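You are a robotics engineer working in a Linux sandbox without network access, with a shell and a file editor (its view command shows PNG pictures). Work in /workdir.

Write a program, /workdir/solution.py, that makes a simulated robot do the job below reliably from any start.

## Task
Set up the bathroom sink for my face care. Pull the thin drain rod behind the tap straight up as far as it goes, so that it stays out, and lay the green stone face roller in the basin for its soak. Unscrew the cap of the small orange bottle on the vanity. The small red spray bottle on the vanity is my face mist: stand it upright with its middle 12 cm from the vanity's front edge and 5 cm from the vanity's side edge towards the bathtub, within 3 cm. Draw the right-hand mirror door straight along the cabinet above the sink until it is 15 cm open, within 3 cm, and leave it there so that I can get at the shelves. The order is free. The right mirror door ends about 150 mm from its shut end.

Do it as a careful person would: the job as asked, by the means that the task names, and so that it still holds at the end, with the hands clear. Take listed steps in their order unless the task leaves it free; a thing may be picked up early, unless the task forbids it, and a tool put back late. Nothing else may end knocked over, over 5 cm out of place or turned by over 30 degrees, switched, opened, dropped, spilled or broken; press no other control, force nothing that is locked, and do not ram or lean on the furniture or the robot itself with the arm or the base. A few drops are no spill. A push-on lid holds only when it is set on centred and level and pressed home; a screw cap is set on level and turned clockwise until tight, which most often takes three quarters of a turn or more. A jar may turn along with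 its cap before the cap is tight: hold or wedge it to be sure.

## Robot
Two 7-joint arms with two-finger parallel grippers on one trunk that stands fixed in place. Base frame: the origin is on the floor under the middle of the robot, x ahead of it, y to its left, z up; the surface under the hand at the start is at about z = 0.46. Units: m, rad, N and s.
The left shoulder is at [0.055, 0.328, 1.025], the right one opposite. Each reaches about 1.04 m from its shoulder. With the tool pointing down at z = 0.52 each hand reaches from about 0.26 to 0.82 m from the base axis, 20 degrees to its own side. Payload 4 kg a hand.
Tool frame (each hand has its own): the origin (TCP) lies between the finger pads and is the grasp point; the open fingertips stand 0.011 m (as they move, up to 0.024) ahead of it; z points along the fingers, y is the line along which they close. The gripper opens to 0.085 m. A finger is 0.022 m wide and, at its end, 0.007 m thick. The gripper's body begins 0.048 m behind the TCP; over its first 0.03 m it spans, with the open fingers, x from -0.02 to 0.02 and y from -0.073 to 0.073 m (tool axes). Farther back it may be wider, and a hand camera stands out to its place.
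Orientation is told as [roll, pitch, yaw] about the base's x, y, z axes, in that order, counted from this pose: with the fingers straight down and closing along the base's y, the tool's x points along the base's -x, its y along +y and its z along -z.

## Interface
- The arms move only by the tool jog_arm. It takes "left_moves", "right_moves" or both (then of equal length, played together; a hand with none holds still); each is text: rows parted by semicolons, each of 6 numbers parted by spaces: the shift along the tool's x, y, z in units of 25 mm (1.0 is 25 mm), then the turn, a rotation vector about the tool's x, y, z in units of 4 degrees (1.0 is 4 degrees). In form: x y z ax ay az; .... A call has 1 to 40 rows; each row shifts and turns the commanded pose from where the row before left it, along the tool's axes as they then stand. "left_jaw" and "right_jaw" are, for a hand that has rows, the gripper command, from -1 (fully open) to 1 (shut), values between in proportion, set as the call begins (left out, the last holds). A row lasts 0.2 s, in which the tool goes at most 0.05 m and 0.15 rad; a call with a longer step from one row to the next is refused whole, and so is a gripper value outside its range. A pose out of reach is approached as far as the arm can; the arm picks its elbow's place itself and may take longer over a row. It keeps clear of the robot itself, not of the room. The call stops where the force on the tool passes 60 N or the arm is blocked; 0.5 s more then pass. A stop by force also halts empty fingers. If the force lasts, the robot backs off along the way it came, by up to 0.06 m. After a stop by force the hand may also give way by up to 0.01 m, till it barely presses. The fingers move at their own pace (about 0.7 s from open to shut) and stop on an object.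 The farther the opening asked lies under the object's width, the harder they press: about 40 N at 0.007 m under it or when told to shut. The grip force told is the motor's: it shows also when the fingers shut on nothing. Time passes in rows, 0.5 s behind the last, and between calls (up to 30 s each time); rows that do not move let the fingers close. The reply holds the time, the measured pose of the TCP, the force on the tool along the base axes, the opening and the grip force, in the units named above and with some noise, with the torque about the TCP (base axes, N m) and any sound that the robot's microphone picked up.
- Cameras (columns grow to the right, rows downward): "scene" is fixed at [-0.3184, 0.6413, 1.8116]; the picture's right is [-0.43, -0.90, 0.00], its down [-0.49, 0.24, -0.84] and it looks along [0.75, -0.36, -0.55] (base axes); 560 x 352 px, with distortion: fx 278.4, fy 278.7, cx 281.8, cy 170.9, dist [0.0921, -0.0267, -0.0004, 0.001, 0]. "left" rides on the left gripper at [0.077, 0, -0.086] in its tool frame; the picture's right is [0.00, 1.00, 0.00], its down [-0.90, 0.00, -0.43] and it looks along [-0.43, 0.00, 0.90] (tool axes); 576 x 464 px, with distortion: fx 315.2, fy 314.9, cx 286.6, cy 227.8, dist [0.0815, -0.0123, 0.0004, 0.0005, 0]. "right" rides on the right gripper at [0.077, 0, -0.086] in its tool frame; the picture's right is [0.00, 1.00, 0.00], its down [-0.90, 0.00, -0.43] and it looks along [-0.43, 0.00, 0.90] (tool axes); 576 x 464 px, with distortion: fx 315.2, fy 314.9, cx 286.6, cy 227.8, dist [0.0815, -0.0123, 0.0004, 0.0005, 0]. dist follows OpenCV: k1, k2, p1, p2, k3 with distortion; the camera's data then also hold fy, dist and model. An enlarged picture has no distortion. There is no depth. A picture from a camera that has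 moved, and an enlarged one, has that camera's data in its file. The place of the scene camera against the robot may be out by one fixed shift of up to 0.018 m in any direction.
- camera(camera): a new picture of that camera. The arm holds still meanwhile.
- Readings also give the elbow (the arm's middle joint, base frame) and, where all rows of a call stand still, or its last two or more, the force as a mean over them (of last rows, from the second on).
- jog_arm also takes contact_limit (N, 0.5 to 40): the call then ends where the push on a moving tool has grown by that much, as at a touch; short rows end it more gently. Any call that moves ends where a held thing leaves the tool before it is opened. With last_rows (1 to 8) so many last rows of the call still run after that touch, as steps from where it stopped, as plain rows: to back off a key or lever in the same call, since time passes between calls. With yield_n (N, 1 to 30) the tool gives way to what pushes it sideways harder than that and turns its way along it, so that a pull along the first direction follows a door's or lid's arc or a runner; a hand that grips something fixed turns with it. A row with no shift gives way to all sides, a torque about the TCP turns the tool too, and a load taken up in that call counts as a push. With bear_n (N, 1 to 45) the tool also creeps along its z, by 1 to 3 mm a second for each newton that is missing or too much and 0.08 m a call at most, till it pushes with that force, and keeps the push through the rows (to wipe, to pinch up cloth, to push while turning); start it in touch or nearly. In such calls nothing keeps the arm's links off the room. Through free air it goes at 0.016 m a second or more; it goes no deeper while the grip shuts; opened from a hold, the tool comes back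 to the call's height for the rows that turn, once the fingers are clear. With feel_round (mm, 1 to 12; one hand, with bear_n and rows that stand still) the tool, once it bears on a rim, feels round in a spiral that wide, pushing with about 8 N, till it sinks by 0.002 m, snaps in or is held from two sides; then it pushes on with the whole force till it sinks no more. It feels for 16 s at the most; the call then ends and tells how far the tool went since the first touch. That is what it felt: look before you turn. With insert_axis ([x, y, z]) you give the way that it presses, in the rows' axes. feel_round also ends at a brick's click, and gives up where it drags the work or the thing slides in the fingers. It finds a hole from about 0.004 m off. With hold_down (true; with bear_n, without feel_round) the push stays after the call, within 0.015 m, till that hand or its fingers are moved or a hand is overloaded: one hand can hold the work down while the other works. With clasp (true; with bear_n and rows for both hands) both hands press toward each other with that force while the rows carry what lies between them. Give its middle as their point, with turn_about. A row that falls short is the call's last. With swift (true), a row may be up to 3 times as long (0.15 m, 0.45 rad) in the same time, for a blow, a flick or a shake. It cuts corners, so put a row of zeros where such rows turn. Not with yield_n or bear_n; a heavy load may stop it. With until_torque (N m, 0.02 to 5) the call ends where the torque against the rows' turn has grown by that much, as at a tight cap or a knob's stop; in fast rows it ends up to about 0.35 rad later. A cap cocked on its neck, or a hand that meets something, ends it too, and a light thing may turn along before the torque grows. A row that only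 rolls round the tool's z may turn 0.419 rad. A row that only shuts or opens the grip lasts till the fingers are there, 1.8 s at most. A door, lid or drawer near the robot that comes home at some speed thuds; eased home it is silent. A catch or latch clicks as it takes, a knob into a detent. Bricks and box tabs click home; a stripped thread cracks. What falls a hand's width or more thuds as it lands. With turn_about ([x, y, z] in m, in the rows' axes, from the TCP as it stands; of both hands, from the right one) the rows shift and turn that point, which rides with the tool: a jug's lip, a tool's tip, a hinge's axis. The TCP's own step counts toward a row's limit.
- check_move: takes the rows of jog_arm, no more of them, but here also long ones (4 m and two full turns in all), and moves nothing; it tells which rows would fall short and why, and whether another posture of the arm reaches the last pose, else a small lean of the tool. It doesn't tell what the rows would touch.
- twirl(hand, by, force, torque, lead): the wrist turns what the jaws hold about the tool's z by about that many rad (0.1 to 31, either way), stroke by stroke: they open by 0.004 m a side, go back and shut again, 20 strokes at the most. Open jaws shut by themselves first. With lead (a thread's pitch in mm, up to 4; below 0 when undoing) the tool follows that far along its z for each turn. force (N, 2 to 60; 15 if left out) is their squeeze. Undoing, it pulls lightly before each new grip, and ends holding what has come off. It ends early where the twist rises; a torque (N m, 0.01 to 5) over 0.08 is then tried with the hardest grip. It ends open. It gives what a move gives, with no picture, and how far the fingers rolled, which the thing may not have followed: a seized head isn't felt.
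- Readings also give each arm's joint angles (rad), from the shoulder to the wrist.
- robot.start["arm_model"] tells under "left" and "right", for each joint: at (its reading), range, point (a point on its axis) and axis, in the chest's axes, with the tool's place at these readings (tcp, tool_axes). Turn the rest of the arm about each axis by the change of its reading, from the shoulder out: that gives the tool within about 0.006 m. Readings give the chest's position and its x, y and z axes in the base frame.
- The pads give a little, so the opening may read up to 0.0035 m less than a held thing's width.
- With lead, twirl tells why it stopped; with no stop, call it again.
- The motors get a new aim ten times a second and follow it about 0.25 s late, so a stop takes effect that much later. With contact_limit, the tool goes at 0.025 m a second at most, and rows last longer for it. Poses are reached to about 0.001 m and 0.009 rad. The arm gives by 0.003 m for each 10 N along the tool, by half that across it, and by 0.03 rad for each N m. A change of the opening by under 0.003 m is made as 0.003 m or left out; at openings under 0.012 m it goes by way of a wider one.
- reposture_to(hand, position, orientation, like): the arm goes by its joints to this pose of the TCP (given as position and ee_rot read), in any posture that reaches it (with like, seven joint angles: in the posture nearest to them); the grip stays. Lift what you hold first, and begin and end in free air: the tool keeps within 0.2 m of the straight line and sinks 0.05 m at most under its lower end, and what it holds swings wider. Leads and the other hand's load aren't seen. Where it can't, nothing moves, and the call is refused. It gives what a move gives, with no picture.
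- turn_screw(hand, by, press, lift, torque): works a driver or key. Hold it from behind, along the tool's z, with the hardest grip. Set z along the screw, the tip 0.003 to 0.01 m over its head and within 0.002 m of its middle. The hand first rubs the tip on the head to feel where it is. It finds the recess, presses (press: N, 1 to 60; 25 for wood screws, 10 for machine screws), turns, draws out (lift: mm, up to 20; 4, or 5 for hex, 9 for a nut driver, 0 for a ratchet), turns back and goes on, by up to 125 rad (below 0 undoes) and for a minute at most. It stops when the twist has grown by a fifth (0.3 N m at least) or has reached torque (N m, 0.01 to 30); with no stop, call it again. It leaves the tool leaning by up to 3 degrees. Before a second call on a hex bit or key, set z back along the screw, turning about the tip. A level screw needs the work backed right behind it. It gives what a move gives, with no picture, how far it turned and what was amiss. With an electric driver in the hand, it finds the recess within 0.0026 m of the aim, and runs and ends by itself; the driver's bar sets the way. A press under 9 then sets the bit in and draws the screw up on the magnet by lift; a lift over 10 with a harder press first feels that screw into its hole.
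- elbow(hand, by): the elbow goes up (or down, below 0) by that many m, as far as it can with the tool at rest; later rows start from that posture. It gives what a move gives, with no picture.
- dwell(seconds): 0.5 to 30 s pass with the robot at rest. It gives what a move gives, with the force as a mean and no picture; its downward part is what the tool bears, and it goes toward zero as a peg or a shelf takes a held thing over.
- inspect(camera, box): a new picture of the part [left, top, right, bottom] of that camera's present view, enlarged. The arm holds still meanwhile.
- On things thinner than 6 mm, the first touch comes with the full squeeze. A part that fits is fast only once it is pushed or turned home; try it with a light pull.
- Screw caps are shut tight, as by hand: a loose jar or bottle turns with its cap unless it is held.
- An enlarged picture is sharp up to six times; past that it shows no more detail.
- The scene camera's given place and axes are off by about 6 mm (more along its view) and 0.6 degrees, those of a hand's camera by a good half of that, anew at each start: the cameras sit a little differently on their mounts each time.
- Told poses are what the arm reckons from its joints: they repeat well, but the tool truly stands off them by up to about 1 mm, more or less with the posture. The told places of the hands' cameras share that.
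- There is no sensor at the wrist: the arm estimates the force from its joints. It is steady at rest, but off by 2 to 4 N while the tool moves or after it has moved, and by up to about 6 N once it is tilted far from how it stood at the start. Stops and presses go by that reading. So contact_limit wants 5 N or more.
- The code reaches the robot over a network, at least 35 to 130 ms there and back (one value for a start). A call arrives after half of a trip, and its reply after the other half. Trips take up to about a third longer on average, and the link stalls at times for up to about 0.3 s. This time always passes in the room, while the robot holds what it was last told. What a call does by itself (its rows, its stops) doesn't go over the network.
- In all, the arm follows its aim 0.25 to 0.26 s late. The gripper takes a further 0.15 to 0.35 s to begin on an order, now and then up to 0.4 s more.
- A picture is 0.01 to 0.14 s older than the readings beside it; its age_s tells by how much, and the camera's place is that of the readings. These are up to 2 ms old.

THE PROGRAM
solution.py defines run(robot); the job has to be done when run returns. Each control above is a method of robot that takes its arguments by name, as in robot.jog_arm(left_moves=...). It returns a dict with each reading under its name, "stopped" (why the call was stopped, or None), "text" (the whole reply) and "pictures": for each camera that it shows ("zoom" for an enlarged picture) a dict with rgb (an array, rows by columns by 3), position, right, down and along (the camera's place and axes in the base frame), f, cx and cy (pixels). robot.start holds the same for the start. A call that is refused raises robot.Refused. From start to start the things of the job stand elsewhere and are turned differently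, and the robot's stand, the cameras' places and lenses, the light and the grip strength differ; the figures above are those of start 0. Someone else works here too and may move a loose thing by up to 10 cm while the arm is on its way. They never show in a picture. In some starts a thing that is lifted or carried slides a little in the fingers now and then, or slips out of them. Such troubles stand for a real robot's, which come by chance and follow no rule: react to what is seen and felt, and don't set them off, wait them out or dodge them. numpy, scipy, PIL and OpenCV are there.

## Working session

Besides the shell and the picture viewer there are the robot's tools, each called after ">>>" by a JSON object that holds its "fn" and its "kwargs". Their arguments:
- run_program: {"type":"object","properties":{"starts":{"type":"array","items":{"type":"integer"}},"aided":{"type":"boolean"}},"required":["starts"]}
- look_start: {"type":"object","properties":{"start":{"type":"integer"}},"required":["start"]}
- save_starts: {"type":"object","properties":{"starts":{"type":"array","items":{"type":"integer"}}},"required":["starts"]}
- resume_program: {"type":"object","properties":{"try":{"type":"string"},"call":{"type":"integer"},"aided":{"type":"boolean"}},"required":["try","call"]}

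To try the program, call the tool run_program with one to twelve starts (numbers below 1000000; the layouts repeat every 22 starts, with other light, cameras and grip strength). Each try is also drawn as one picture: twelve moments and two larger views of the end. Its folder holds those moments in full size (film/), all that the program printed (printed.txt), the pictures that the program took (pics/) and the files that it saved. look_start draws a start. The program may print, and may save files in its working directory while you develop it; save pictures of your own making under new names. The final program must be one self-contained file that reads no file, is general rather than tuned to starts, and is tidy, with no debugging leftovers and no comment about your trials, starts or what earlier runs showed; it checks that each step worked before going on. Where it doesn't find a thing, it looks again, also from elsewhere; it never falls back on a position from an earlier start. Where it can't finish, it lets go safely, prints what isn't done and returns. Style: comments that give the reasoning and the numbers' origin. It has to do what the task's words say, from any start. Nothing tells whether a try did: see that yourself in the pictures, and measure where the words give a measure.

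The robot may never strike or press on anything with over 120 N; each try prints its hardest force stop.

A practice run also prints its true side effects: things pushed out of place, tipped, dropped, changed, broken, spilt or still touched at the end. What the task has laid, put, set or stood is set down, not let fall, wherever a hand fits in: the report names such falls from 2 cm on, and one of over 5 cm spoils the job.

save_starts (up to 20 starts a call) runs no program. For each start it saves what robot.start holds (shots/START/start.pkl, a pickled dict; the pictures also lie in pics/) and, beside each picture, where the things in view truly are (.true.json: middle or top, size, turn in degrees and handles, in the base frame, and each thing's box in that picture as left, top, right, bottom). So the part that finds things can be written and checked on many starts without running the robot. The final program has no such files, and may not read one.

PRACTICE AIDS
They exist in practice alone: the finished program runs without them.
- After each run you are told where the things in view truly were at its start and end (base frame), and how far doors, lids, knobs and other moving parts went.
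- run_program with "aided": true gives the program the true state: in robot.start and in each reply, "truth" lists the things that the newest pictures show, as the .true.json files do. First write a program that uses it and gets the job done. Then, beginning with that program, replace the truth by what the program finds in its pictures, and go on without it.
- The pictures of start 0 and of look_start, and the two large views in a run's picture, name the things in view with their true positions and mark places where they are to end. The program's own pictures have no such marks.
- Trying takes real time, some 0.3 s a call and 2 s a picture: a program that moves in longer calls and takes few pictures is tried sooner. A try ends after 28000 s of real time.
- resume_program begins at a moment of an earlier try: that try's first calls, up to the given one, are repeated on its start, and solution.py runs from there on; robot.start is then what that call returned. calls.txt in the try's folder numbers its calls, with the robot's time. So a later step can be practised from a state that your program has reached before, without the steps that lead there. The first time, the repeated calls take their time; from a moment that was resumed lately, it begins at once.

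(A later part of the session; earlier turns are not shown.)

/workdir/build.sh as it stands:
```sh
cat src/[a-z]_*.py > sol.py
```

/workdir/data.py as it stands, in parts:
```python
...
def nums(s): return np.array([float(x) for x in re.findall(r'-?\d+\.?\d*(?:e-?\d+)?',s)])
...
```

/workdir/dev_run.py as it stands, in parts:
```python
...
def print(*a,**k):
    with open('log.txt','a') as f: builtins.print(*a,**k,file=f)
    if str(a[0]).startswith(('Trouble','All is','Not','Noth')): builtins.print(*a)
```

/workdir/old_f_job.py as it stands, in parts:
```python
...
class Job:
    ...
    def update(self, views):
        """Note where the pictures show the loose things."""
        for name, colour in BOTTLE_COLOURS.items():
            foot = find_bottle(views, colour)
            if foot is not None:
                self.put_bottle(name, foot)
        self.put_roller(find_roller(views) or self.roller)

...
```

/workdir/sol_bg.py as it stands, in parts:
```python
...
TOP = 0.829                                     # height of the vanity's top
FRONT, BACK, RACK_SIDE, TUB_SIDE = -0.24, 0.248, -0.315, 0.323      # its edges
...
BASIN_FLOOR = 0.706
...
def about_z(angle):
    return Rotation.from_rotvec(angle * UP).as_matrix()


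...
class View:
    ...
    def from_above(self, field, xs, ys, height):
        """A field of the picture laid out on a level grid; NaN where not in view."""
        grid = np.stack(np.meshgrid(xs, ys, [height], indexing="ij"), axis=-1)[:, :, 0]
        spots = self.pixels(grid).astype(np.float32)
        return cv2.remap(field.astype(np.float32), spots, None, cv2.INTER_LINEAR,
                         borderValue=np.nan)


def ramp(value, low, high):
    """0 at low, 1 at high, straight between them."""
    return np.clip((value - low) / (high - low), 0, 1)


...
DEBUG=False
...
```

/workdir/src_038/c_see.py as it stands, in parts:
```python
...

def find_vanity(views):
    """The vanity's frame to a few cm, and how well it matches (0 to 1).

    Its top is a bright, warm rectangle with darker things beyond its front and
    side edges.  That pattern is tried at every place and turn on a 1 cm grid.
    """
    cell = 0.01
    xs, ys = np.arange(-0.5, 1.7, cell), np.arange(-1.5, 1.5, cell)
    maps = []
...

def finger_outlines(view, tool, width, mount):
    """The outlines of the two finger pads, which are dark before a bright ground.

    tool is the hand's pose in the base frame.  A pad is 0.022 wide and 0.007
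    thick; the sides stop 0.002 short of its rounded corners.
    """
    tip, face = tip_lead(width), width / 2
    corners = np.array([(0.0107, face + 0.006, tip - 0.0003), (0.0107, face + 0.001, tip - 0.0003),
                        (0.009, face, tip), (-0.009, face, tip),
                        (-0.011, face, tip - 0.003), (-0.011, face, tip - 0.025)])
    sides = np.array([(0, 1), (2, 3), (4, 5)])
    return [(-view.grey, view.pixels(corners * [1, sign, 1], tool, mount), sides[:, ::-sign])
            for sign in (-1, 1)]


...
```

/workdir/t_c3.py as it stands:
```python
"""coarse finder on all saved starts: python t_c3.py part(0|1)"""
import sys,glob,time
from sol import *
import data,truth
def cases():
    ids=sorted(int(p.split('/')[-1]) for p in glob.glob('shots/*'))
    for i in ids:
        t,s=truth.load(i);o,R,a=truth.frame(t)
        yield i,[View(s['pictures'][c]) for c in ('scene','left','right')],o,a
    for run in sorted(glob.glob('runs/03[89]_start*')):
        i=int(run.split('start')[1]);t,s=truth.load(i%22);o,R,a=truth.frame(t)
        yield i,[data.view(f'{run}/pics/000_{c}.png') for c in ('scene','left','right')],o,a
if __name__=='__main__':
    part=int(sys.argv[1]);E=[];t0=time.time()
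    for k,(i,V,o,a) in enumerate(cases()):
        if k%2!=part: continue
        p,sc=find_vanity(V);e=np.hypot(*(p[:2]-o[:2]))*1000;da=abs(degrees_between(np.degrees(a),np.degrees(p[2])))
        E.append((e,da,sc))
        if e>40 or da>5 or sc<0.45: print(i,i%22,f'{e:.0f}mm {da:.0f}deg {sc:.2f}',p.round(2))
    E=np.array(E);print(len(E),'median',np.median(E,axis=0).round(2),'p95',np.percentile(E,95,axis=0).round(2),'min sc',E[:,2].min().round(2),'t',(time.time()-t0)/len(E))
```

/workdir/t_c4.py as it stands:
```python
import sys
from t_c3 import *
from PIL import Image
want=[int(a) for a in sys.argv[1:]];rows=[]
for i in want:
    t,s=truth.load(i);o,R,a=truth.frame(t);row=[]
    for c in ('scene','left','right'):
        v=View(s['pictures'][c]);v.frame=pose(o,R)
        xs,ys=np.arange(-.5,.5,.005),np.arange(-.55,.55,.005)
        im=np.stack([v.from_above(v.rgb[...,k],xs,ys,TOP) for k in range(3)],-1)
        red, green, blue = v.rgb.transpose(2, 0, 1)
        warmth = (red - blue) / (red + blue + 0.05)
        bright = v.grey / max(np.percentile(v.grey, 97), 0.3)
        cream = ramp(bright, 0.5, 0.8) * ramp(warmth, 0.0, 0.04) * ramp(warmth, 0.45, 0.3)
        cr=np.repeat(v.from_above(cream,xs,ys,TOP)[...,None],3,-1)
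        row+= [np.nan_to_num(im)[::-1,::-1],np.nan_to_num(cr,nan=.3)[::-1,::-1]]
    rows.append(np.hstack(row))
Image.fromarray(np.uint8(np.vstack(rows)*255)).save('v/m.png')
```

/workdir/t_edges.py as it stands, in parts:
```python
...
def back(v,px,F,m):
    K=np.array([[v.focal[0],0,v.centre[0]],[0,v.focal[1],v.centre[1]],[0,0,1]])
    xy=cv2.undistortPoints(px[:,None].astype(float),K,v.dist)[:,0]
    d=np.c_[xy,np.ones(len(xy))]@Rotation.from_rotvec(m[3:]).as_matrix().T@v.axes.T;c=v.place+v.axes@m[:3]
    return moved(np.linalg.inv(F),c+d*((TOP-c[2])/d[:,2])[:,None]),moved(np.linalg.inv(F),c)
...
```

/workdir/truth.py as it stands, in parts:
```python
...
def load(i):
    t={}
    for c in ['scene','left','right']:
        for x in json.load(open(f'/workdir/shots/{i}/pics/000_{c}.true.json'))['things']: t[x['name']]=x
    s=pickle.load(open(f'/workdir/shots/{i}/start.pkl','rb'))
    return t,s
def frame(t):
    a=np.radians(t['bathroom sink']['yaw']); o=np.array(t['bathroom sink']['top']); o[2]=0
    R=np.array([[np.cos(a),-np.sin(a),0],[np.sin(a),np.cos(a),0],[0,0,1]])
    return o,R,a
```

View /workdir/v/m.png

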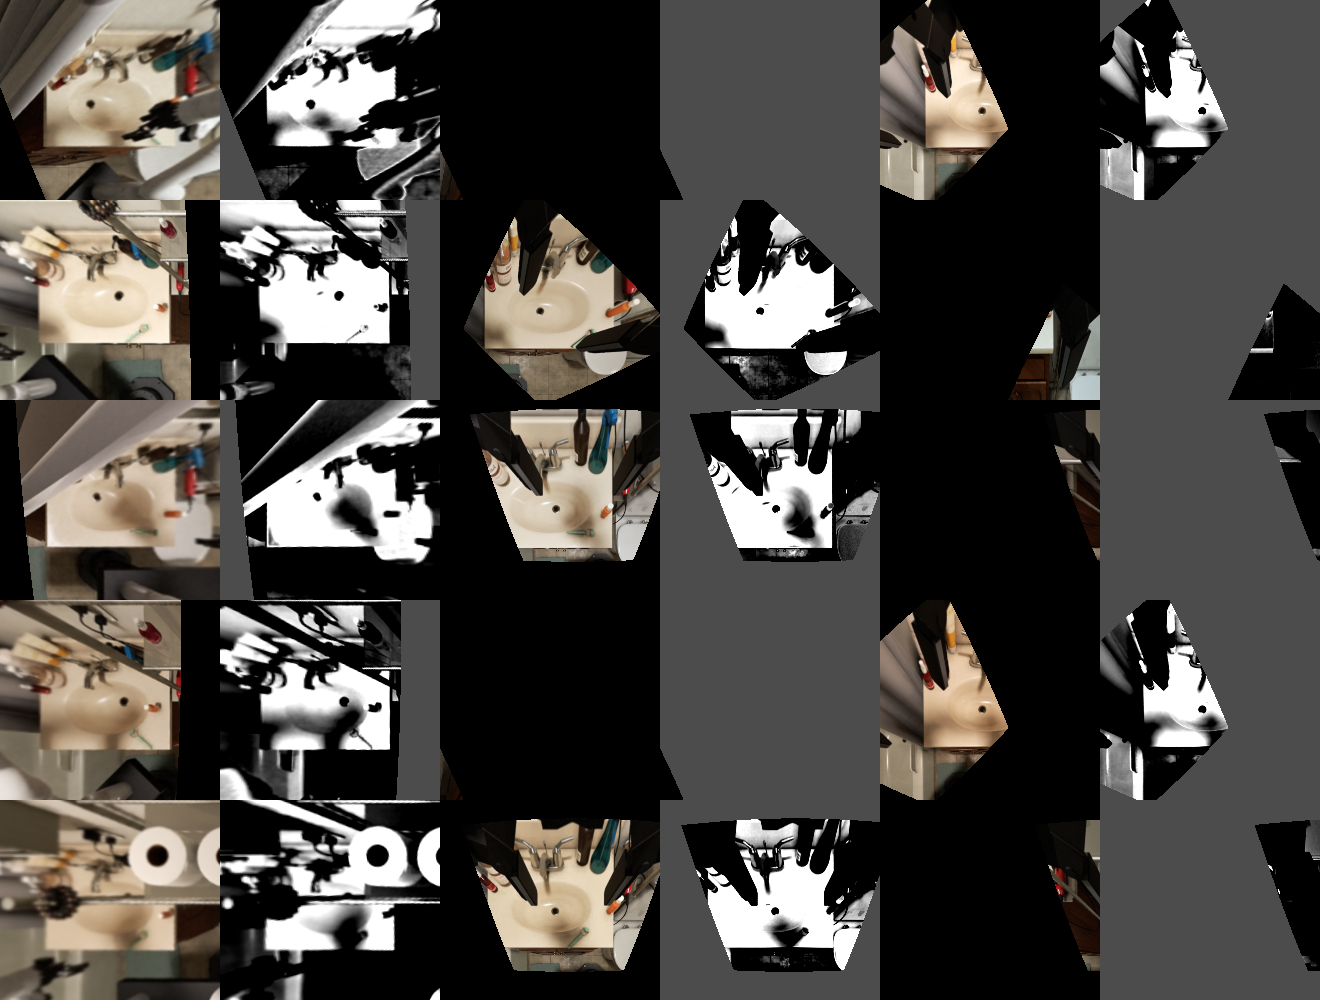

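```bash
cd /workdir && cat > t_c5.py <<'E'
import sys
from t_c3 import *
cell=0.01
xs=ys=np.arange(-1.6,1.6,cell)
near = np.stack(np.meshgrid(*2 * [np.arange(-45, 46) * cell], indexing="ij"), axis=-1)
turns=np.radians(np.arange(-90,91,3))
def mean_over(field,mask): return cv2.filter2D(field,-1,np.float32(mask/mask.sum()),borderType=cv2.BORDER_CONSTANT)
def cues(views):
    creams,drains,slopes=[],[],[]
    for view in views:
        red, green, blue = view.rgb.transpose(2, 0, 1)
        warmth = (red - blue) / (red + blue + 0.05)
        bright = view.grey / max(np.percentile(view.grey, 97), 0.3)
        cream = ramp(bright, 0.5, 0.8) * ramp(warmth, 0.0, 0.04) * ramp(warmth, 0.45, 0.3)
        creams.append(np.nan_to_num(view.from_above(cream, xs, ys, TOP)))
        low=np.nan_to_num(view.from_above(bright,xs,ys,BASIN_FLOOR))
        r=np.linalg.norm(near[40:51,40:51],axis=-1)
        ring=cv2.erode(low,np.uint8((r>0.033)&(r<0.045)))
        drains.append(cv2.dilate(ramp(ring-cv2.dilate(low,np.uint8(r<0.011)),0.05,0.3),np.uint8(r<0.025)))
        light=np.log(0.1+view.from_above(bright,xs,ys,TOP))
        slopes.append(np.nan_to_num(np.stack(np.gradient(light),-1))*creams[-1][...,None].clip(1))
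    cream=np.max(creams,axis=0);drain=np.max(drains,axis=0);S1,S3=[],[]
    for turn in turns:
        axes = about_z(turn)[:2, :2]
        x, y = np.moveaxis(near @ axes, -1, 0)
        beyond = np.maximum.reduce([FRONT - x, RACK_SIDE - y, y - TUB_SIDE])
        free = x < 0.08
        inside = (free & (beyond < 0)) * (1.0 + 2.0 * (beyond > -0.06))
        outside = free & (beyond > 0) & (beyond < 0.07)
        S1.append(mean_over(cream,inside)-mean_over(cream,outside))
        e=0
        for inward,off,w in ((axes[:,0],x-FRONT,.5),(axes[:,1],y-RACK_SIDE,.25),(-axes[:,1],TUB_SIDE-y,.25)):
            rise=np.max([ramp(s@inward-2*np.abs(s@[inward[1],-inward[0]]),0.02,0.1) for s in slopes],axis=0).astype(np.float32)
            e=e+w*mean_over(rise,free&(beyond<0.007)&(np.abs(off)<0.007))
        S3.append(e)
    return np.array(S1),drain,np.array(S3)
if __name__=='__main__':
    part=int(sys.argv[1]);out={}
    for k,(i,V,o,a) in enumerate(cases()):
        if k%2!=part: continue
        S1,D,S3=cues(V);sl=(slice(160,271),slice(50,271))
        out[i]=(np.float16(S1[:,sl[0],sl[1]]),np.float16(D[sl]),np.float16(S3[:,sl[0],sl[1]]),o,a)
    import pickle;pickle.dump(out,open(f'/tmp/cues{part}.pkl','wb'))
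E
cat > t_c6.py <<'E'
import pickle,numpy as np
C={};[C.update(pickle.load(open(f'/tmp/cues{p}.pkl','rb'))) for p in (0,1)]
g=np.arange(-1.6,1.6,.01);xs,ys=g[160:271],g[50:271];T=np.radians(np.arange(-90,91,3))
X,Y=xs[None,:,None],ys[None,None,:];TT=T[:,None,None]
ok=(np.hypot(X,Y)<1.1)&(-(X*np.cos(TT)+Y*np.sin(TT))<-.34)
W=[(1,0,0),(1,.3,0),(0,0,1),(1,0,1),(1,.3,1),(1,.5,2),(.5,.3,1),(0,.3,1)]
res={w:[] for w in W};tr=[]
for i,(S1,D,S3,o,a) in C.items():
    S1,D,S3=(np.float32(s) for s in (S1,D,S3))
    d=np.hypot(X-o[0],Y-o[1]);da=np.abs(np.degrees(TT-a))
    good=(d<.035)&(da<4);bad=ok&((d>.07)|(da>10))
    tr.append((i,S1[good].max(),(D[None]*good).max(),S3[good].max()))
    for w in W:
        S=np.where(ok,w[0]*S1+w[1]*D+w[2]*S3,-1)/sum(w)
        k=np.unravel_index(S.argmax(),S.shape)
        res[w].append((S[good].max()-S[bad].max(),S[good].max(),S[bad].max(),d[0,k[1],k[2]]*1000,da[k[0],0,0],i))
tr=np.array(tr);print('true cue min/5%/med',np.percentile(tr[:,1:],[0,5,50],axis=0).round(2).T)
for w in W:
    r=np.array(res[w]);print(w,'margin min/5%/med',np.percentile(r[:,0],[0,5,50]).round(3),'true min',r[:,1].min().round(2),'rival max',r[:,2].max().round(2),'err max/95',r[:,3].max().round(),np.percentile(r[:,3],95).round(),'deg',r[:,4].max().round(),'worst',r[np.argsort(r[:,0])[:4],5])
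E
export OMP_NUM_THREADS=1 OPENBLAS_NUM_THREADS=1; time (python3 t_c5.py 0 & python3 t_c5.py 1; wait); python3 t_c6.py
```

```text
true cue min/5%/med [[0.51 0.58 0.7 ]
 [1.   1.   1.  ]
 [0.65 0.76 0.89]]
(1, 0, 0) margin min/5%/med [-0.079  0.032  0.116] true min 0.51 rival max 0.71 err max/95 566.0 29.0 deg 30.0 worst [1004.  108. 1049. 1076.]
(1, 0.3, 0) margin min/5%/med [-0.028  0.042  0.097] true min 0.62 rival max 0.77 err max/95 54.0 29.0 deg 27.0 worst [1004. 1049. 1032. 1017.]
(0, 0, 1) margin min/5%/med [-0.037  0.125  0.309] true min 0.65 rival max 0.8 err max/95 1563.0 29.0 deg 90.0 worst [1058. 1028. 1023. 1048.]
(1, 0, 1) margin min/5%/med [0.105 0.175 0.276] true min 0.57 rival max 0.62 err max/95 42.0 29.0 deg 3.0 worst [1058. 1032. 1076. 1095.]
(1, 0.3, 1) margin min/5%/med [0.091 0.193 0.266] true min 0.63 rival max 0.64 err max/95 42.0 29.0 deg 3.0 worst [1058. 1032. 1004. 1049.]
(1, 0.5, 2) margin min/5%/med [0.101 0.226 0.308] true min 0.66 rival max 0.64 err max/95 47.0 28.0 deg 3.0 worst [1058. 1032.   16. 1048.]
(0.5, 0.3, 1) margin min/5%/med [0.098 0.22  0.3  ] true min 0.67 rival max 0.65 err max/95 47.0 28.0 deg 3.0 worst [1058. 1032.   16. 1048.]
(0, 0.3, 1) margin min/5%/med [0.111 0.259 0.359] true min 0.73 rival max 0.67 err max/95 47.0 28.0 deg 3.0 worst [1058. 1032. 1028.   16.]
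real	2m7.524s
user	4m8.197s
sys	0m3.076s
```

```bash
cd /workdir && sed -i 's/^W=.*/W=[(0,.3,1),(0,.5,1),(0,1,1),(.3,.5,1)]/' t_c6.py && python3 t_c6.py && python3 t_c4.py 1058 1032 1028 16
```

```text
true cue min/5%/med [[0.51 0.58 0.7 ]
 [1.   1.   1.  ]
 [0.65 0.76 0.89]]
(0, 0.3, 1) margin min/5%/med [0.111 0.259 0.359] true min 0.73 rival max 0.67 err max/95 47.0 28.0 deg 3.0 worst [1058. 1032. 1028.   16.]
(0, 0.5, 1) margin min/5%/med [0.096 0.23  0.313] true min 0.77 rival max 0.71 err max/95 47.0 28.0 deg 3.0 worst [1058. 1032.   16. 1004.]
(0, 1, 1) margin min/5%/med [0.072 0.172 0.235] true min 0.83 rival max 0.78 err max/95 47.0 28.0 deg 3.0 worst [1058. 1032.   16. 1004.]
(0.3, 0.5, 1) margin min/5%/med [0.091 0.211 0.285] true min 0.72 rival max 0.69 err max/95 47.0 28.0 deg 3.0 worst [1058. 1032.   16. 1048.]
```

View /workdir/v/m.png

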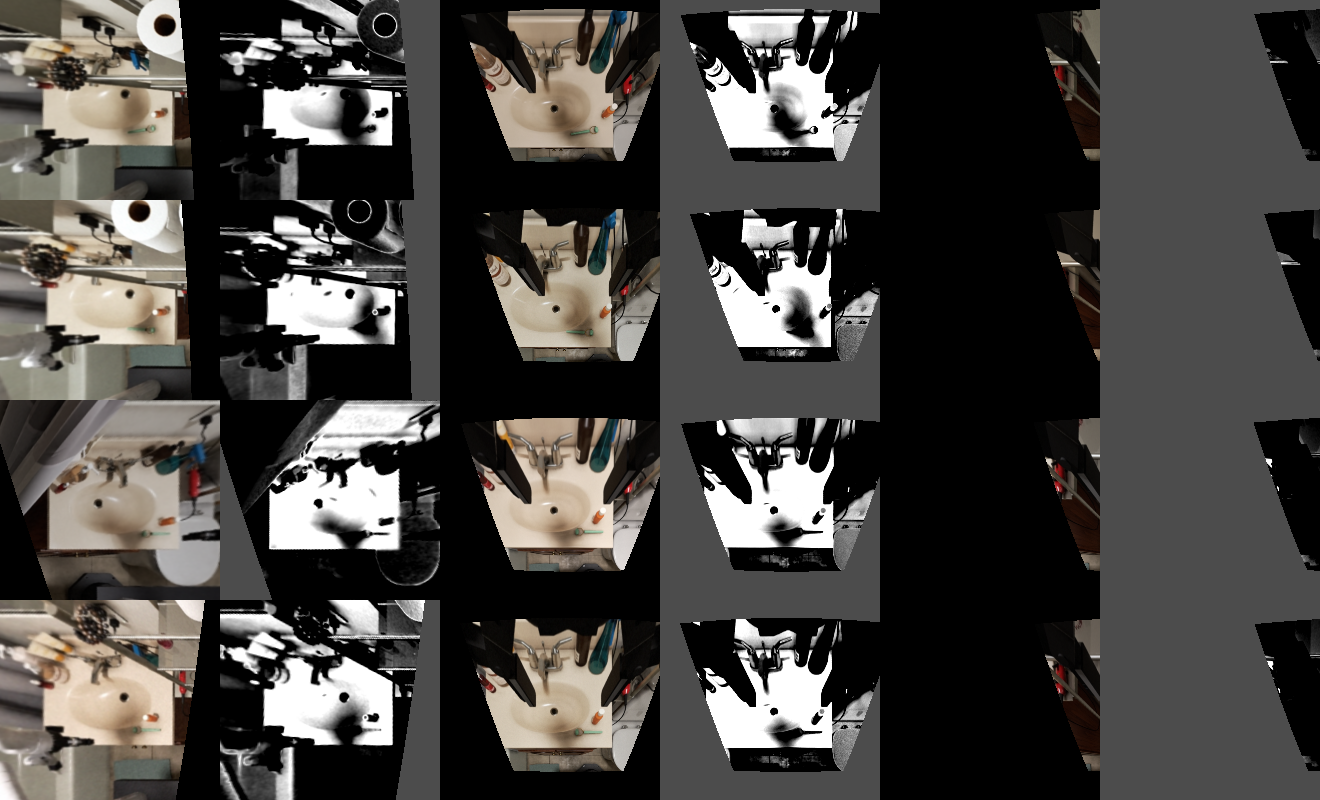

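```bash
cd /workdir && python3 - <<'E'
import re
s=open('src/c_see.py').read()
a=s.index('def find_vanity(views):');b=s.index('def finger_outlines')
new='''def mean_over(field, mask):
    """The field's mean under a mask that is laid round each of its cells in turn."""
    return cv2.filter2D(np.float32(field), -1, np.float32(mask / mask.sum()),
                        borderType=cv2.BORDER_CONSTANT)


def find_vanity(views):
    """The vanity's place (x, y, turn) to a few cm from views in the base frame, or None.

    Its top is bright, with darker things beyond its straight front and side edges
    and the drain as a dark spot in the basin.  That pattern is tried at every place
    in reach and every turn, on a 1 cm grid.
    """
    cell = 0.01
    xs = ys = np.arange(-1.6, 1.6, cell)
    near = np.stack(np.meshgrid(*2 * [np.arange(-45, 46) * cell], indexing="ij"), axis=-1)
    radius = np.linalg.norm(near[40:-40, 40:-40], axis=-1)
    drain, slopes = 0.0, []
    for view in views:
        bright = view.grey / max(np.percentile(view.grey, 97), 0.3)
        # The scene camera, 1.8 high, may be off by 0.04 on the top; the hands' by a tenth of that.
        trust = 1.0 if view.place[2] < TOP + 0.7 else 0.6
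        floor = np.nan_to_num(view.from_above(bright, xs, ys, BASIN_FLOOR))
        darker = (cv2.erode(floor, np.uint8(abs(radius - 0.039) < 0.006))
                  - cv2.dilate(floor, np.uint8(radius < 0.011)))
        drain = np.maximum(drain, trust * cv2.dilate(ramp(darker, 0.05, 0.3), np.uint8(radius < 0.015)))
        light = np.log(0.1 + view.from_above(bright, xs, ys, TOP))
        slopes.append((trust, np.nan_to_num(np.stack(np.gradient(light), axis=-1))))

    def rise(inward):
        """Where some view grows brighter along a direction, and hardly across it."""
        across = [inward[1], -inward[0]]
        return np.max([trust * ramp(slope @ inward - 2 * abs(slope @ across), 0.02, 0.1)
                       for trust, slope in slopes], axis=0)

    grid = np.stack(np.meshgrid(xs, ys, indexing="ij"), axis=-1)
    match, place = 0.5, None        # less than half of the pattern is no match
    for turn in np.radians(np.arange(-120, 121, 3)):
        ahead, aside = about_z(turn)[:2, :2].T
        x, y = near @ ahead, near @ aside
        # Bottles and the tap hide the edges farther back.
        free = (x < 0.08) & (np.maximum.reduce([FRONT - x, RACK_SIDE - y, y - TUB_SIDE]) < 0.007)
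        score = 0.2 * drain + sum(
            weight * mean_over(rise(inward), free & (abs(off) < 0.007)) for weight, inward, off in
            ((0.4, ahead, x - FRONT), (0.2, aside, y - RACK_SIDE), (0.2, -aside, y - TUB_SIDE)))
        # The robot stands before the front edge, with the basin in an arm's reach.
        score[(grid @ ahead < 0.1 - FRONT) | (np.linalg.norm(grid, axis=-1) > 1.1)] = 0
        if score.max() > match:
            match, place = score.max(), np.r_[grid.reshape(-1, 2)[score.argmax()], turn]
    if DEBUG: find_vanity.match = match
    return place


'''
open('src/c_see.py','w').write(s[:a]+new+s[b:])
t=open('t_c3.py').read().replace('p,sc=find_vanity(V);','p=find_vanity(V);sc=find_vanity.match;p=np.zeros(3) if p is None else p;').replace('import data,truth','import data,truth,sol;sol.DEBUG=True').replace('e>40 or da>5 or sc<0.45','e>22 or da>2 or sc<0.65')
open('t_c3.py','w').write(t)
E
sh build.sh; export OMP_NUM_THREADS=1 OPENBLAS_NUM_THREADS=1; (python3 t_c3.py 0 > v/c0.txt &  python3 t_c3.py 1 > v/c1.txt; wait); cat v/c0.txt v/c1.txt
```

```text
10 10 14mm 3deg 0.66 [0.72 0.35 0.84]
56 12 5mm 3deg 0.73 [0.72 0.34 0.84]
58 14 4mm 0deg 0.63 [ 0.41 -0.65 -0.79]
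1004 14 4mm 0deg 0.62 [ 0.41 -0.65 -0.79]
1012 0 32mm 0deg 0.60 [0.55 0.4  0.  ]
1014 2 5mm 0deg 0.64 [0.54 0.43 0.  ]
1026 14 4mm 0deg 0.64 [ 0.41 -0.65 -0.79]
1048 14 4mm 0deg 0.56 [ 0.41 -0.65 -0.79]
1070 14 4mm 0deg 0.63 [ 0.41 -0.65 -0.79]
1092 14 6mm 0deg 0.62 [ 0.41 -0.64 -0.79]
92 4 18mm 0deg 0.61 [ 0.56 -0.49 -0.79]
91 median [5.39 0.   0.75] p95 [12.82  0.    0.83] min sc 0.56 t 1.4542229647164817
9 9 9mm 3deg 0.80 [0.65 0.4  0.84]
43 21 9mm 0deg 0.59 [0.55 0.44 0.  ]
1037 3 9mm 0deg 0.61 [0.6  0.44 0.  ]
1059 3 13mm 0deg 0.63 [0.6  0.42 0.  ]
1071 15 6mm 3deg 0.80 [0.64 0.41 0.84]
1093 15 9mm 3deg 0.73 [0.65 0.4  0.73]
102 14 6mm 0deg 0.62 [ 0.41 -0.64 -0.79]
91 median [6.32 0.   0.76] p95 [13.    0.    0.87] min sc 0.59 t 1.4336217654930365
```

```bash
cd /workdir && cat > t_c7.py <<'E'
import glob,sol;sol.DEBUG=True
from sol import *
import data,truth
for run in sorted(glob.glob('runs/03[89]_start*')):
    pics=sorted(p for p in glob.glob(run+'/pics/*.png') if '/000_' not in p)[:3]
    if not pics: continue
    i=int(run.split('start')[1]);t,s=truth.load(i%22);o,R,a=truth.frame(t)
    p=find_vanity([data.view(x) for x in pics]);m=find_vanity.match
    # a picture that does not hold the vanity: the far hand's
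    far=[data.view(f'{run}/pics/000_{c}.png') for c in ('left','right') if c not in pics[0]]
    q=find_vanity(far)
    print(i,f'{np.hypot(*(p[:2]-o[:2]))*1000:.0f}mm {np.degrees(p[2]-a):.0f}deg {m:.2f}',q,end=' | ')
E
sed -i 's/match, place = 0.5, None        # less than half of the pattern is no match/match, place = 0.45, None       # hands and arms may hide half of the pattern/' src/c_see.py; sh build.sh; python3 t_c7.py
```

```text
74 5mm 0deg 0.86 None | 76 5mm 0deg 0.72 None | 78 5mm 0deg 0.81 None | 81 4mm 0deg 0.73 None | 82 5mm 0deg 0.90 None | 84 5mm 0deg 0.86 None | 85 9mm 0deg 0.81 None | 87 5mm 0deg 0.82 None | 101 5mm 0deg 0.86 None | 105 5mm 0deg 0.81 None | 88 5mm 0deg 0.83 None | 89 5mm 0deg 0.76 None | 90 5mm 0deg 0.84 None | 91 9mm 0deg 0.82 None | 92 6mm 0deg 0.74 None | 93 4mm 0deg 0.84 None | 94 5mm 0deg 0.90 None | 95 5mm 0deg 0.82 None | 
```

```bash
cd /workdir && grep -n "rim\|pressed\|turned\|lifted\|take cap\|take gel" runs/039_start89/log.txt | cut -c1-170 | head -90
```

```text
44:take gel bottle left 0.0327 [-2.0487  1.0644 -0.4   ] [-0.0027 -0.6442 -0.7648] [ 0.0015 -0.7648  0.6442]
53:take gel bottle right 0.0308 [-2.7617 -2.187  -1.4   ] [ 0.8391  0.4866 -0.2433] [0.2111 0.121  0.9699]
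55:take cap left 0.0224 [0.2844 0.848  1.3   ] [ 0.0016 -0.0032 -1.    ] [ 0.866 -0.5    0.003]
56:  lifted -0.0001 [-0.2008 -0.1286  0.9317] [ 2.8269 -0.8537 -5.6   ] [-5.5157 -0.1313  3.    ] 0.0227 0.0305
57:rim 0.007 0.0227 [-0.2011 -0.1298  0.9358] [-0.5628  1.5567  0.7   ]
58:  pressed 0.0227 [-0.2012 -0.1296  0.9356] [-2.2531  5.2367 16.6   ] 0.0124
59:  pressed 0.0227 [-0.2009 -0.1298  0.9349] [-3.0269  7.4302 21.9   ] 0.0182
60:  pressed 0.0227 [-0.2006 -0.1299  0.9332] [-4.4375  9.4127 32.8   ] 0.0266
61:  turned 0.0227 [-0.1985 -0.1277  0.9226] [ 0.2299  9.687  20.7   ] []
62:rim 0.008 0.0224 [-0.2014 -0.1293  0.9368] [-0.1419 -0.2826  0.5   ]
63:  pressed 0.0224 [-0.2015 -0.1299  0.9357] [-1.4791  3.1847 14.2   ] 0.0115
64:  pressed 0.0224 [-0.2011 -0.1301  0.9341] [-2.8899  5.0258 22.2   ] 0.0173
65:  pressed 0.0224 [-0.2011 -0.1303  0.9336] [-4.862   9.2721 35.6   ] 0.0278
66:  turned 0.0227 [-0.1983 -0.1272  0.9228] [-0.8316  9.1939 24.2   ] []
67:take cap left 0.0227 [-0.5683 -1.4132  0.    ] [ 0.0007 -0.0027 -1.    ] [ 0.868  -0.4966  0.002 ]
68:  lifted 0.0001 [-0.2013 -0.1305  0.9331] [ 2.2635  0.4201 -4.    ] [-5.5894 -1.7575  2.7   ] 0.0227 0.0308
69:take cap left 0.0227 [1.1358 2.4021 1.8   ] [ 0.0025  0.0043 -1.    ] [ 0.8685 -0.4957  0.    ]
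70:  lifted 0.0 [-0.2013 -0.1311  0.933 ] [ 2.3333 -0.075  -5.4   ] [-4.8818 -1.4759  4.    ] 0.0227 0.0308
71:take cap left 0.0227 [0.0021 1.1314 0.7   ] [ 0.0003  0.0045 -1.    ] [ 0.8645 -0.5026 -0.002 ]
72:  lifted -0.0001 [-0.2011 -0.1303  0.9325] [-0.7055  0.8498 -4.4   ] [-2.9032 -2.1867  4.7   ] 0.0227 0.0308
73:take cap left 0.0227 [-1.0603  0.2141 -0.6   ] [ 0.001   0.0017 -1.    ] [ 0.867  -0.4983  0.    ]
74:  lifted -0.0001 [-0.2014 -0.1311  0.9321] [ 2.1929  0.4909 -3.4   ] [-4.6664  0.2914  2.4   ] 0.0227 0.0308
75:take cap left 0.0227 [0.0021 1.1314 0.5   ] [ 0.0035  0.0061 -1.    ] [ 0.866 -0.5    0.   ]
76:  lifted -0.0004 [-0.2018 -0.1318  0.9329] [ 1.6252 -0.6394 -4.8   ] [-6.7919 -1.9674  4.2   ] 0.0227 0.0308
77:rim 0.01 0.0224 [-0.2028 -0.1315  0.9381] [0.0039 2.1213 0.1   ]
78:  pressed 0.0224 [-0.2025 -0.1314  0.9362] [-2.4662  4.7422 13.    ] 0.0107
79:  pressed 0.0224 [-0.2024 -0.1317  0.9354] [-3.4517  7.1481 22.3   ] 0.0181
80:  pressed 0.0224 [-0.2021 -0.1321  0.9337] [-5.3529 11.465  33.2   ] 0.0266
81:  turned 0.0227 [-0.1993 -0.1294  0.9227] [-1.2525 11.0332 20.3   ] []
82:rim 0.01 0.0224 [-0.2028 -0.1306  0.9393] [0.2839 0.5652 0.    ]
83:  pressed 0.0224 [-0.2028 -0.1315  0.9359] [-2.3258  4.1762 12.3   ] 0.0092
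84:  pressed 0.0224 [-0.2027 -0.1318  0.9344] [-1.472   7.0031 22.4   ] 0.0174
85:  turned 0.0227 [-0.2025 -0.1322  0.9235] [-2.2568  3.2568  9.2   ] []
86:take cap left 0.0227 [-0.3513  1.2027 -0.3   ] [ 0.0025  0.0043 -1.    ] [ 0.8685 -0.4957  0.    ]
87:  lifted 0.0002 [-0.2018 -0.1304  0.9317] [ 3.5337 -0.9965 -4.3   ] [-6.2975 -2.3219  3.1   ] 0.0227 0.0308
88:take cap left 0.0227 [-0.1406  0.4245  0.5   ] [ 0.  0. -1.] [ 0.867  -0.4983  0.    ]
89:  lifted -0.0001 [-0.202  -0.13    0.9313] [ 0.4941 -0.4959 -4.6   ] [-3.4014 -3.9535  2.2   ] 0.0227 0.0308
90:take cap left 0.0227 [0.849  0.2813 0.    ] [ 0.0016  0.0048 -1.    ] [ 0.868  -0.4966 -0.001 ]
91:  lifted 0.0005 [-0.2018 -0.1314  0.9333] [ 1.0571 -1.9111 -4.4   ] [-3.0417 -0.6308  4.2   ] 0.0227 0.0308
92:take cap left 0.0227 [0.499  2.1911 0.5   ] [ 0.0052  0.0051 -1.    ] [ 0.868  -0.4966  0.002 ]
93:  lifted 0.0002 [-0.2018 -0.1308  0.9322] [ 0.9209  0.9175 -3.9   ] [-2.3351 -0.9149  3.4   ] 0.0227 0.0308
94:take cap left 0.0227 [ 0.4935 -0.7787  1.2   ] [ 0.0026 -0.0015 -1.    ] [ 0.867  -0.4983  0.003 ]
95:  lifted 0.0002 [-0.2016 -0.1315  0.9318] [-0.3558 -1.2014 -5.6   ] [-2.2633 -0.2787  2.    ] 0.0227 0.0308
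96:rim 0.01 0.0224 [-0.202  -0.1306  0.9384] [-0.774  2.052 -0.2  ]
97:  pressed 0.0224 [-0.202  -0.1311  0.9352] [-1.62    3.4678 11.7   ] 0.0094
98:  pressed 0.0224 [-0.2016 -0.1313  0.9344] [-3.3811  7.0773 22.9   ] 0.0181
99:  turned 0.0227 [-0.2018 -0.1313  0.9235] [-1.2665  3.3964  9.7   ] []
100:rim 0.011 0.0227 [-0.2017 -0.131   0.9388] [-1.0571  1.9111  0.1   ]
101:  pressed 0.0227 [-0.2021 -0.1313  0.9358] [-1.266   3.6793 13.1   ] 0.0096
102:  pressed 0.0227 [-0.2018 -0.1318  0.9354] [-1.5457  5.3769 23.5   ] 0.0185
103:  pressed 0.0227 [-0.2014 -0.1317  0.9336] [-3.2342 10.0469 34.5   ] 0.0265
104:  turned 0.0227 [-0.1996 -0.1291  0.9225] [-0.1209 11.1725 20.7   ] []
105:take cap left 0.0227 [0.9196 0.2104 0.6   ] [-0.002   0.0046 -1.    ] [ 0.865  -0.5018 -0.004 ]
106:  lifted 0.0003 [-0.2018 -0.1313  0.9321] [ 0.636  -0.2133 -4.2   ] [-4.8114 -1.6882  2.6   ] 0.0227 0.0308
107:take cap left 0.0227 [ 0.8475 -0.5672 -0.5   ] [ 0.0042  0.0033 -1.    ] [ 0.866 -0.5    0.002]
108:  lifted 0.0004 [-0.2018 -0.1308  0.9323] [ 2.8258 -1.4194 -4.3   ] [-3.3962 -1.1251  2.4   ] 0.0227 0.0308
109:take cap left 0.0227 [-0.3526  0.4956 -0.5   ] [ 0.0042  0.0034 -1.    ] [ 0.8695 -0.494   0.002 ]
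110:  lifted -0.0003 [-0.2017 -0.1307  0.9323] [ 1.129  -1.2749 -4.8   ] [-2.974  -2.2573  1.9   ] 0.0227 0.0308
111:take cap left 0.0227 [1.8421 1.9765 0.    ] [ 0.0025  0.0043 -1.    ] [ 0.8675 -0.4974  0.    ]
112:  lifted 0.0003 [-0.202  -0.131   0.9317] [ 1.3423 -0.6389 -4.6   ] [-3.467  -1.1957  1.6   ] 0.0227 0.0308
113:take cap left 0.0227 [-0.0701  0.3537  1.4   ] [ 0.002   0.0035 -1.    ] [ 0.866 -0.5    0.   ]
114:  lifted -0.0001 [-0.2019 -0.1299  0.9325] [ 0.7058 -0.7084 -4.4   ] [-1.1371 -3.1092  3.1   ] 0.0227 0.0308
115:rim 0.011 0.0224 [-0.2024 -0.1304  0.94  ] [0.7076 0.2815 0.2   ]
116:  pressed 0.0224 [-0.2024 -0.1306  0.9361] [-1.0574  1.7697 10.3   ] 0.0087
117:  pressed 0.0224 [-0.2019 -0.1312  0.935 ] [-3.1743  4.1778 21.5   ] 0.0178
118:  turned 0.0227 [-0.2011 -0.1306  0.9246] [0.0742 1.9091 9.5   ] []
119:rim 0.011 0.0224 [-0.2028 -0.1301  0.94  ] [ 0.2115 -0.3539  0.    ]
120:  pressed 0.0224 [-0.2028 -0.1309  0.9357] [-0.8464  1.1329 12.    ] 0.0083
121:  turned 0.0216 [-0.2013 -0.1298  0.9346] [-0.4896  2.9    10.3   ] []
122:take cap left 0.0227 [-0.5675 -0.9889 -0.1   ] [-0.0027 -0.0007 -1.    ] [ 0.866 -0.5   -0.002]
123:  lifted 0.0003 [-0.2018 -0.1298  0.9322] [ 2.4729 -1.0652 -2.3   ] [-4.67   -1.6885 -0.2   ] 0.0227 0.0308
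124:take cap left 0.0227 [-0.1412  0.1417  0.2   ] [ 0.0027  0.0007 -1.    ] [ 0.8675 -0.4974  0.002 ]
125:  lifted 0.0003 [-0.202  -0.1302  0.9325] [ 4.3822 -0.998  -3.2   ] [-8.0633 -1.258   2.3   ] 0.0227 0.0305
126:take cap left 0.0224 [ 0.1435  1.1311 -0.2   ] [ 0.0016  0.0048 -1.    ] [ 0.8695 -0.494  -0.001 ]
127:  lifted 0.0032 [-0.2025 -0.1306  0.9349] [-0.7102 -1.6958  0.5   ] [-2.8321 -1.9747 -1.3   ] 0.0224 0.0305
135:take gel bottle left 0.0327 [0.9222 1.6247 0.7   ] [ 0.5571 -0.3204 -0.7661] [ 0.6623 -0.3851  0.6427]
```

```bash
cd /workdir && cat > t_rim.py <<'E'
import glob,re,sys,numpy as np
from data import nums
for run in sorted(sum((glob.glob(f'runs/{p}_start*') for p in sys.argv[1:]),[])):
    try: L=open(run+'/log.txt').read().split('\n')
    except: continue
    out=[];n=0
    for l in L:
        if l.startswith('rim'):
            r=nums(l);cur=f'[{n}] r{r[0]*1000:.0f} w{r[1]*1e4:.0f} z{r[4]*1e4-9000:.0f}';n=0
        elif l.startswith('  pressed'): p=nums(l)
        elif l.startswith('  turned'):
            t=nums(l);out.append(cur+f' P w{p[0]*1e4:.0f} z{p[3]*1e4-9000:.0f} F{p[6]:.0f} L{np.hypot(p[4],p[5]):.0f} T w{t[0]*1e4:.0f} z{t[3]*1e4-9000:.0f}'+(' SLID' if t[3]<.93 else ''))
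        elif l.startswith('  lifted'): n+=1
    print(run[5:],' | '.join(out),f'[{n}]')
E
python3 t_rim.py 034 037 038 039
```

```text
034_start13 [1] r7 w223 z354 P w221 z351 F38 L9 T w221 z353 [2]
034_start14 [1] r7 w224 z355 P w224 z332 F34 L8 T w228 z228 SLID | [5] r7 w224 z354 P w224 z339 F36 L8 T w224 z343 [1]
034_start7 [1] r7 w228 z353 P w228 z351 F34 L10 T w228 z354 [2]
034_start9 [1] r7 w226 z355 P w226 z350 F37 L10 T w226 z353 [2]
037_start13 [1] r7 w223 z356 P w223 z353 F37 L11 T w221 z353 [2]
037_start21 [1] r7 w229 z358 P w229 z331 F36 L8 T w229 z234 SLID | [5] r7 w229 z370 P w229 z333 F35 L8 T w229 z234 SLID | [5] r7 w229 z364 P w229 z328 F37 L7 T w223 z231 SLID | [5] r7 w232 z355 P w232 z238 F20 L2 T w232 z233 SLID | [5] r7 w220 z356 P w220 z343 F35 L7 T w223 z246 SLID [3]
037_start5 [1] r7 w216 z345 P w216 z345 F37 L9 T w211 z349 [3]
037_start7 [1] r7 w228 z359 P w223 z352 F33 L11 T w223 z354 [2]
038_start74 [1] r7 w224 z357 P w220 z349 F38 L7 T w220 z352 [3]
038_start76 [1] r8 w212 z374 P w212 z354 F34 L8 T w212 z357 [2]
038_start78 [1] r9 w228 z383 P w228 z382 F37 L8 T w228 z385 [2]
038_start81 [1] r9 w223 z368 P w216 z351 F36 L7 T w216 z356 [2]
038_start82 [1] r7 w225 z358 P w213 z342 F39 L7 T w213 z345 [3]
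038_start84 [1] r7 w224 z360 P w224 z340 F34 L11 T w229 z232 SLID | [0] r8 w224 z375 P w224 z344 F32 L8 T w229 z231 SLID [5]
038_start85 [1] r8 w228 z369 P w228 z353 F35 L9 T w228 z346 [2]
038_start87 [1] r7 w225 z358 P w225 z332 F36 L11 T w228 z226 SLID | [0] r9 w219 z378 P w219 z367 F37 L13 T w219 z370 [3]
039_start101 [1] r8 w216 z368 P w216 z364 F36 L10 T w216 z368 [3]
039_start102  [0]
039_start105 [1] r9 w224 z379 P w224 z377 F35 L8 T w224 z380 [2]
039_start108  [0]
039_start88 [1] r8 w221 z363 P w216 z351 F37 L9 T w216 z355 [2]
039_start89 [1] r7 w227 z358 P w227 z332 F33 L10 T w227 z226 SLID | [0] r8 w224 z368 P w224 z336 F36 L10 T w227 z228 SLID | [5] r10 w224 z381 P w224 z337 F33 L13 T w227 z227 SLID | [0] r10 w224 z393 P w224 z344 F22 L7 T w227 z235 SLID | [5] r10 w224 z384 P w224 z344 F23 L8 T w227 z235 SLID | [0] r11 w227 z388 P w227 z336 F34 L11 T w227 z225 SLID | [5] r11 w224 z400 P w224 z350 F22 L5 T w227 z246 SLID | [0] r11 w224 z400 P w224 z357 F12 L1 T w216 z346 [3]
039_start90 [1] r8 w216 z361 P w213 z348 F38 L9 T w213 z353 [2]
039_start91 [1] r9 w228 z370 P w228 z349 F36 L10 T w228 z353 [2]
039_start92 [1] r8 w228 z362 P w228 z335 F35 L9 T w224 z229 SLID | [0] r9 w216 z371 P w211 z345 F37 L7 T w211 z349 [3]
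039_start93 [1] r7 w212 z365 P w212 z364 F34 L9 T w173 z380 [3]
039_start94 [1] r7 w228 z352 P w228 z334 F34 L10 T w228 z225 SLID | [0] r8 w223 z367 P w223 z360 F35 L10 T w216 z339 [3]
039_start95 [1] r9 w213 z368 P w213 z368 F36 L8 T w213 z375 [3]
```

```bash
cd /workdir
for r in runs/03[789]_start*; do echo -n "${r#runs/0} $(grep 'take cap' $r/log.txt | awk '{print $4}' | sort | uniq -c | awk '{printf "%s:%s ",$2,$1}')| "; done; echo; grep -c "BACK OUT" runs/03[789]_start*/log.txt | grep -v ":0"; grep -h -B3 -A3 "BACK OUT" runs/03[89]_start*/log.txt | cut -c1-150 | head -60; cat t_simbg.py | head -50; grep -i "no clear" v/bg.txt | cut -c1-220
```

```text
37_start13 0.0223:1 0.0228:2 | 37_start21 0.0223:1 0.0229:22 0.0232:1 | 37_start5 0.0223:1 0.0228:2 0.0232:1 | 37_start7 0.0223:2 0.0228:1 | 38_start74 0.0224:1 0.0228:3 | 38_start76 0.0223:1 0.0228:2 | 38_start78 0.0228:3 | 38_start81 0.0228:2 0.0233:1 | 38_start82 0.0225:1 0.0228:3 | 38_start84 0.0224:1 0.0229:5 | 38_start85 0.0228:3 | 38_start87 0.0225:1 0.0228:3 | 39_start101 0.0227:3 0.0231:1 | 39_start102 | 39_start105 0.0224:2 0.0227:1 | 39_start108 | 39_start88 0.0223:2 0.0228:1 | 39_start89 0.0224:2 0.0227:17 | 39_start90 0.0224:1 0.0229:2 | 39_start91 0.0228:1 0.0232:2 | 39_start92 0.0224:1 0.0228:2 0.0232:1 | 39_start93 0.0223:1 0.0229:3 | 39_start94 0.0223:1 0.0228:3 | 39_start95 0.0224:1 0.0229:2 0.0231:1 | 
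runs/037_start13/log.txt:1
runs/037_start21/log.txt:2
runs/037_start5/log.txt:1
runs/038_start76/log.txt:1
runs/038_start78/log.txt:1
runs/038_start84/log.txt:1
runs/039_start89/log.txt:1
   seen gel [-0.0307 -0.2877  0.829 ]
   seen gel [-0.0307 -0.2877  0.829 ]
   seen gel [-0.0315 -0.2872  0.829 ]
   BACK OUT gel 4 True
   seen gel [-0.029  -0.2888  0.829 ]
   seen gel [-0.0307 -0.2877  0.829 ]
   seen gel [-0.0307 -0.2877  0.829 ]
--
   seen gel [-0.0607 -0.2599  0.829 ]
   seen gel [-0.0609 -0.259   0.829 ]
   seen gel [-0.0608 -0.259   0.829 ]
   BACK OUT gel 4 True
   seen gel [-0.06   -0.2609  0.829 ]
   seen gel [-0.0607 -0.2599  0.829 ]
   seen gel [-0.0607 -0.2599  0.829 ]
--
   seen mist [-0.1204  0.2732  0.829 ]
work spot [-0.088  -0.2482  0.829 ]
mount right [ 0.0015  0.0001  0.0006  0.0003 -0.0001 -0.0014] 0.8604651162790697
   BACK OUT gel 0 True
   seen gel [-0.0872 -0.247   0.829 ]
   seen gel [-0.0892 -0.2469  0.829 ]
   seen gel [-0.0899 -0.2473  0.829 ]
--
   seen gel [-0.0525 -0.2618  0.829 ]
   seen gel [-0.0525 -0.261   0.829 ]
   seen gel [-0.0525 -0.261   0.829 ]
   BACK OUT gel 4 True
   seen gel [-0.0532 -0.2621  0.829 ]
   seen gel [-0.0525 -0.2618  0.829 ]
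   seen gel [-0.0525 -0.2618  0.829 ]
"""kinematic dry run of the whole job: python t_sim.py [-m seed] layouts..."""
from sol_bg import *
import sol_bg as sol,truth,sys,time,traceback
np.set_printoptions(precision=3,suppress=True,linewidth=200)
class R:
    class Refused(Exception): pass
    def twirl(s,**k): return dict(s.H.reading,stopped=None,text='fingers rolled')
class H(Hands):
    def __init__(s,robot):
        super().__init__(robot);s.reading=dict(s.reading);robot.H=s;s.held={};s.worst=1;s.n=0
    def set(s,hand,q):
        T=s.planner.frame@s.planner.arms[hand].forward(q)[0][0]
        s.reading[f'{hand}_joint angles']=q;s.reading[f'{hand}_position']=T[:3,3]
        s.reading[f'{hand}_ee_rot']=Rotation.from_matrix(T[:3,:3]@ZERO_TURN).as_euler('xyz');s.note(s.reading)
        if hand in s.held:
            n,rel=s.held[hand];s.world[n]=s.tool(hand)@rel
    def jog(s,hand,targets,speed=0.1,**o):
        arm=s.planner.arms[hand];q=s.planner.stands[hand][0][None];last=s.aim(hand)
        for t in targets:
            for b in straight_way(last,t,0.01,0.1):
                q,ok=arm.follow(q,b[None],3);last=b
                if arm.joint_room(q)[0]<0 or not ok[0]: s.set(hand,q[0]);s.resync(hand);return 'limit'
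        s.set(hand,q[0]);s.aims[hand]=s.planner.frame@last
    def lower(s,hand,t):
        a=s.aim(hand);s.jog(hand,[shifted(t,min(0.005,a[2,3]-t[2,3])*UP)]);return True
    def grip(s,hand,w):
        if w==0: w=0.022
        else:
            if hand in s.held:
                n,_=s.held.pop(hand);p=s.world[n];s.world[n]=pose(np.r_[p[:2,3],TOP],np.eye(3) if n!='roller' else p[:3,:3])
        s.reading[f'{hand}_grip_width']=w;s.note(s.reading);return w
    def take(s,hand,th,what):
        s.reading[f'{hand}_grip_width']=th;s.note(s.reading);n=what.split()[0]
        if n in s.world: s.held[hand]=(n,np.linalg.inv(s.tool(hand))@s.world[n])
        s.log.append(f'{n}:{hand[0]}{heading_of(s.tool(hand)[:3,2]):.0f}/{np.degrees(np.arcsin(-s.tool(hand)[2,2].clip(-1,1))):.0f}')
    def reposture(s,hand,goal):
        s.n+=np.abs(goal-s.planner.stands[hand][0]).max();s.set(hand,goal);s.resync(hand);return True
    def raise_elbow(s,hand):
        arm=s.planner.arms[hand];q=s.planner.stands[hand][0][None];T=arm.forward(q)[0]
        if arm.elbow_lean(q)<=0.6: return
        for _ in range(60):
            t,p,a=arm.forward(q);Jm=np.concatenate([np.cross(a,t[:,None,:3,3]-p),a],2)[0].T;n=np.linalg.svd(Jm)[2][-1]
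            c=[arm.follow(q+k*0.08*n,T,3)[0] for k in (-1,0,1)];q=min(c,key=arm.elbow_lean)
            if arm.elbow_lean(q)<0.15: break
        s.set(hand,q[0]);s.resync(hand)
    def look(s,hand): return None
class J(Job):
    def locate_vanity(s):
        s.planner.set_frame(s.F);s.near=min(HANDS,key=lambda h:np.hypot(*s.planner.arms[h].shoulder[:2]))
        for h in HANDS: s.hands.set(h,s.planner.stands[h][0]);s.hands.resync(h)
6 mist@0.08,0.31 gel@-0.11,-0.20 roller@-0.17,-0.22 (1s) knob:l-0/62 knob:l-0/62 (1s) door's:l0/4 (1s) roller:l90/75 (1s) !!place_mist:no clear posture reaches it@place_mist>carry_bottle>reach_for>travel !!place_mist:no 
9 mist@0.10,0.31 gel@-0.13,-0.30 roller@-0.18,-0.27 (1s) knob:l-0/62 knob:l-0/62 (1s) door's:l-0/4 (1s) roller:l-90/75 (2s) !!place_mist:no clear posture reaches it@place_mist>carry_bottle>reach_for>travel !!place_mist:n
15 mist@0.08,0.30 gel@-0.03,-0.28 roller@-0.19,-0.25 (1s) knob:l-0/62 knob:l-0/62 (1s) door's:l-0/4 (1s) roller:l-54/75 (2s) !!place_mist:no clear posture reaches it@place_mist>carry_bottle>reach_for>travel !!place_mist:
3 mist@0.08,0.31 gel@-0.04,-0.23 roller@-0.12,-0.20 (1s) knob:l0/62 knob:l-0/62 (1s) door's:l0/-4 (1s) roller:l-45/90 (3s) !!place_mist:no clear posture reaches it@place_mist>carry_bottle>reach_for>travel !!place_mist:no
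```

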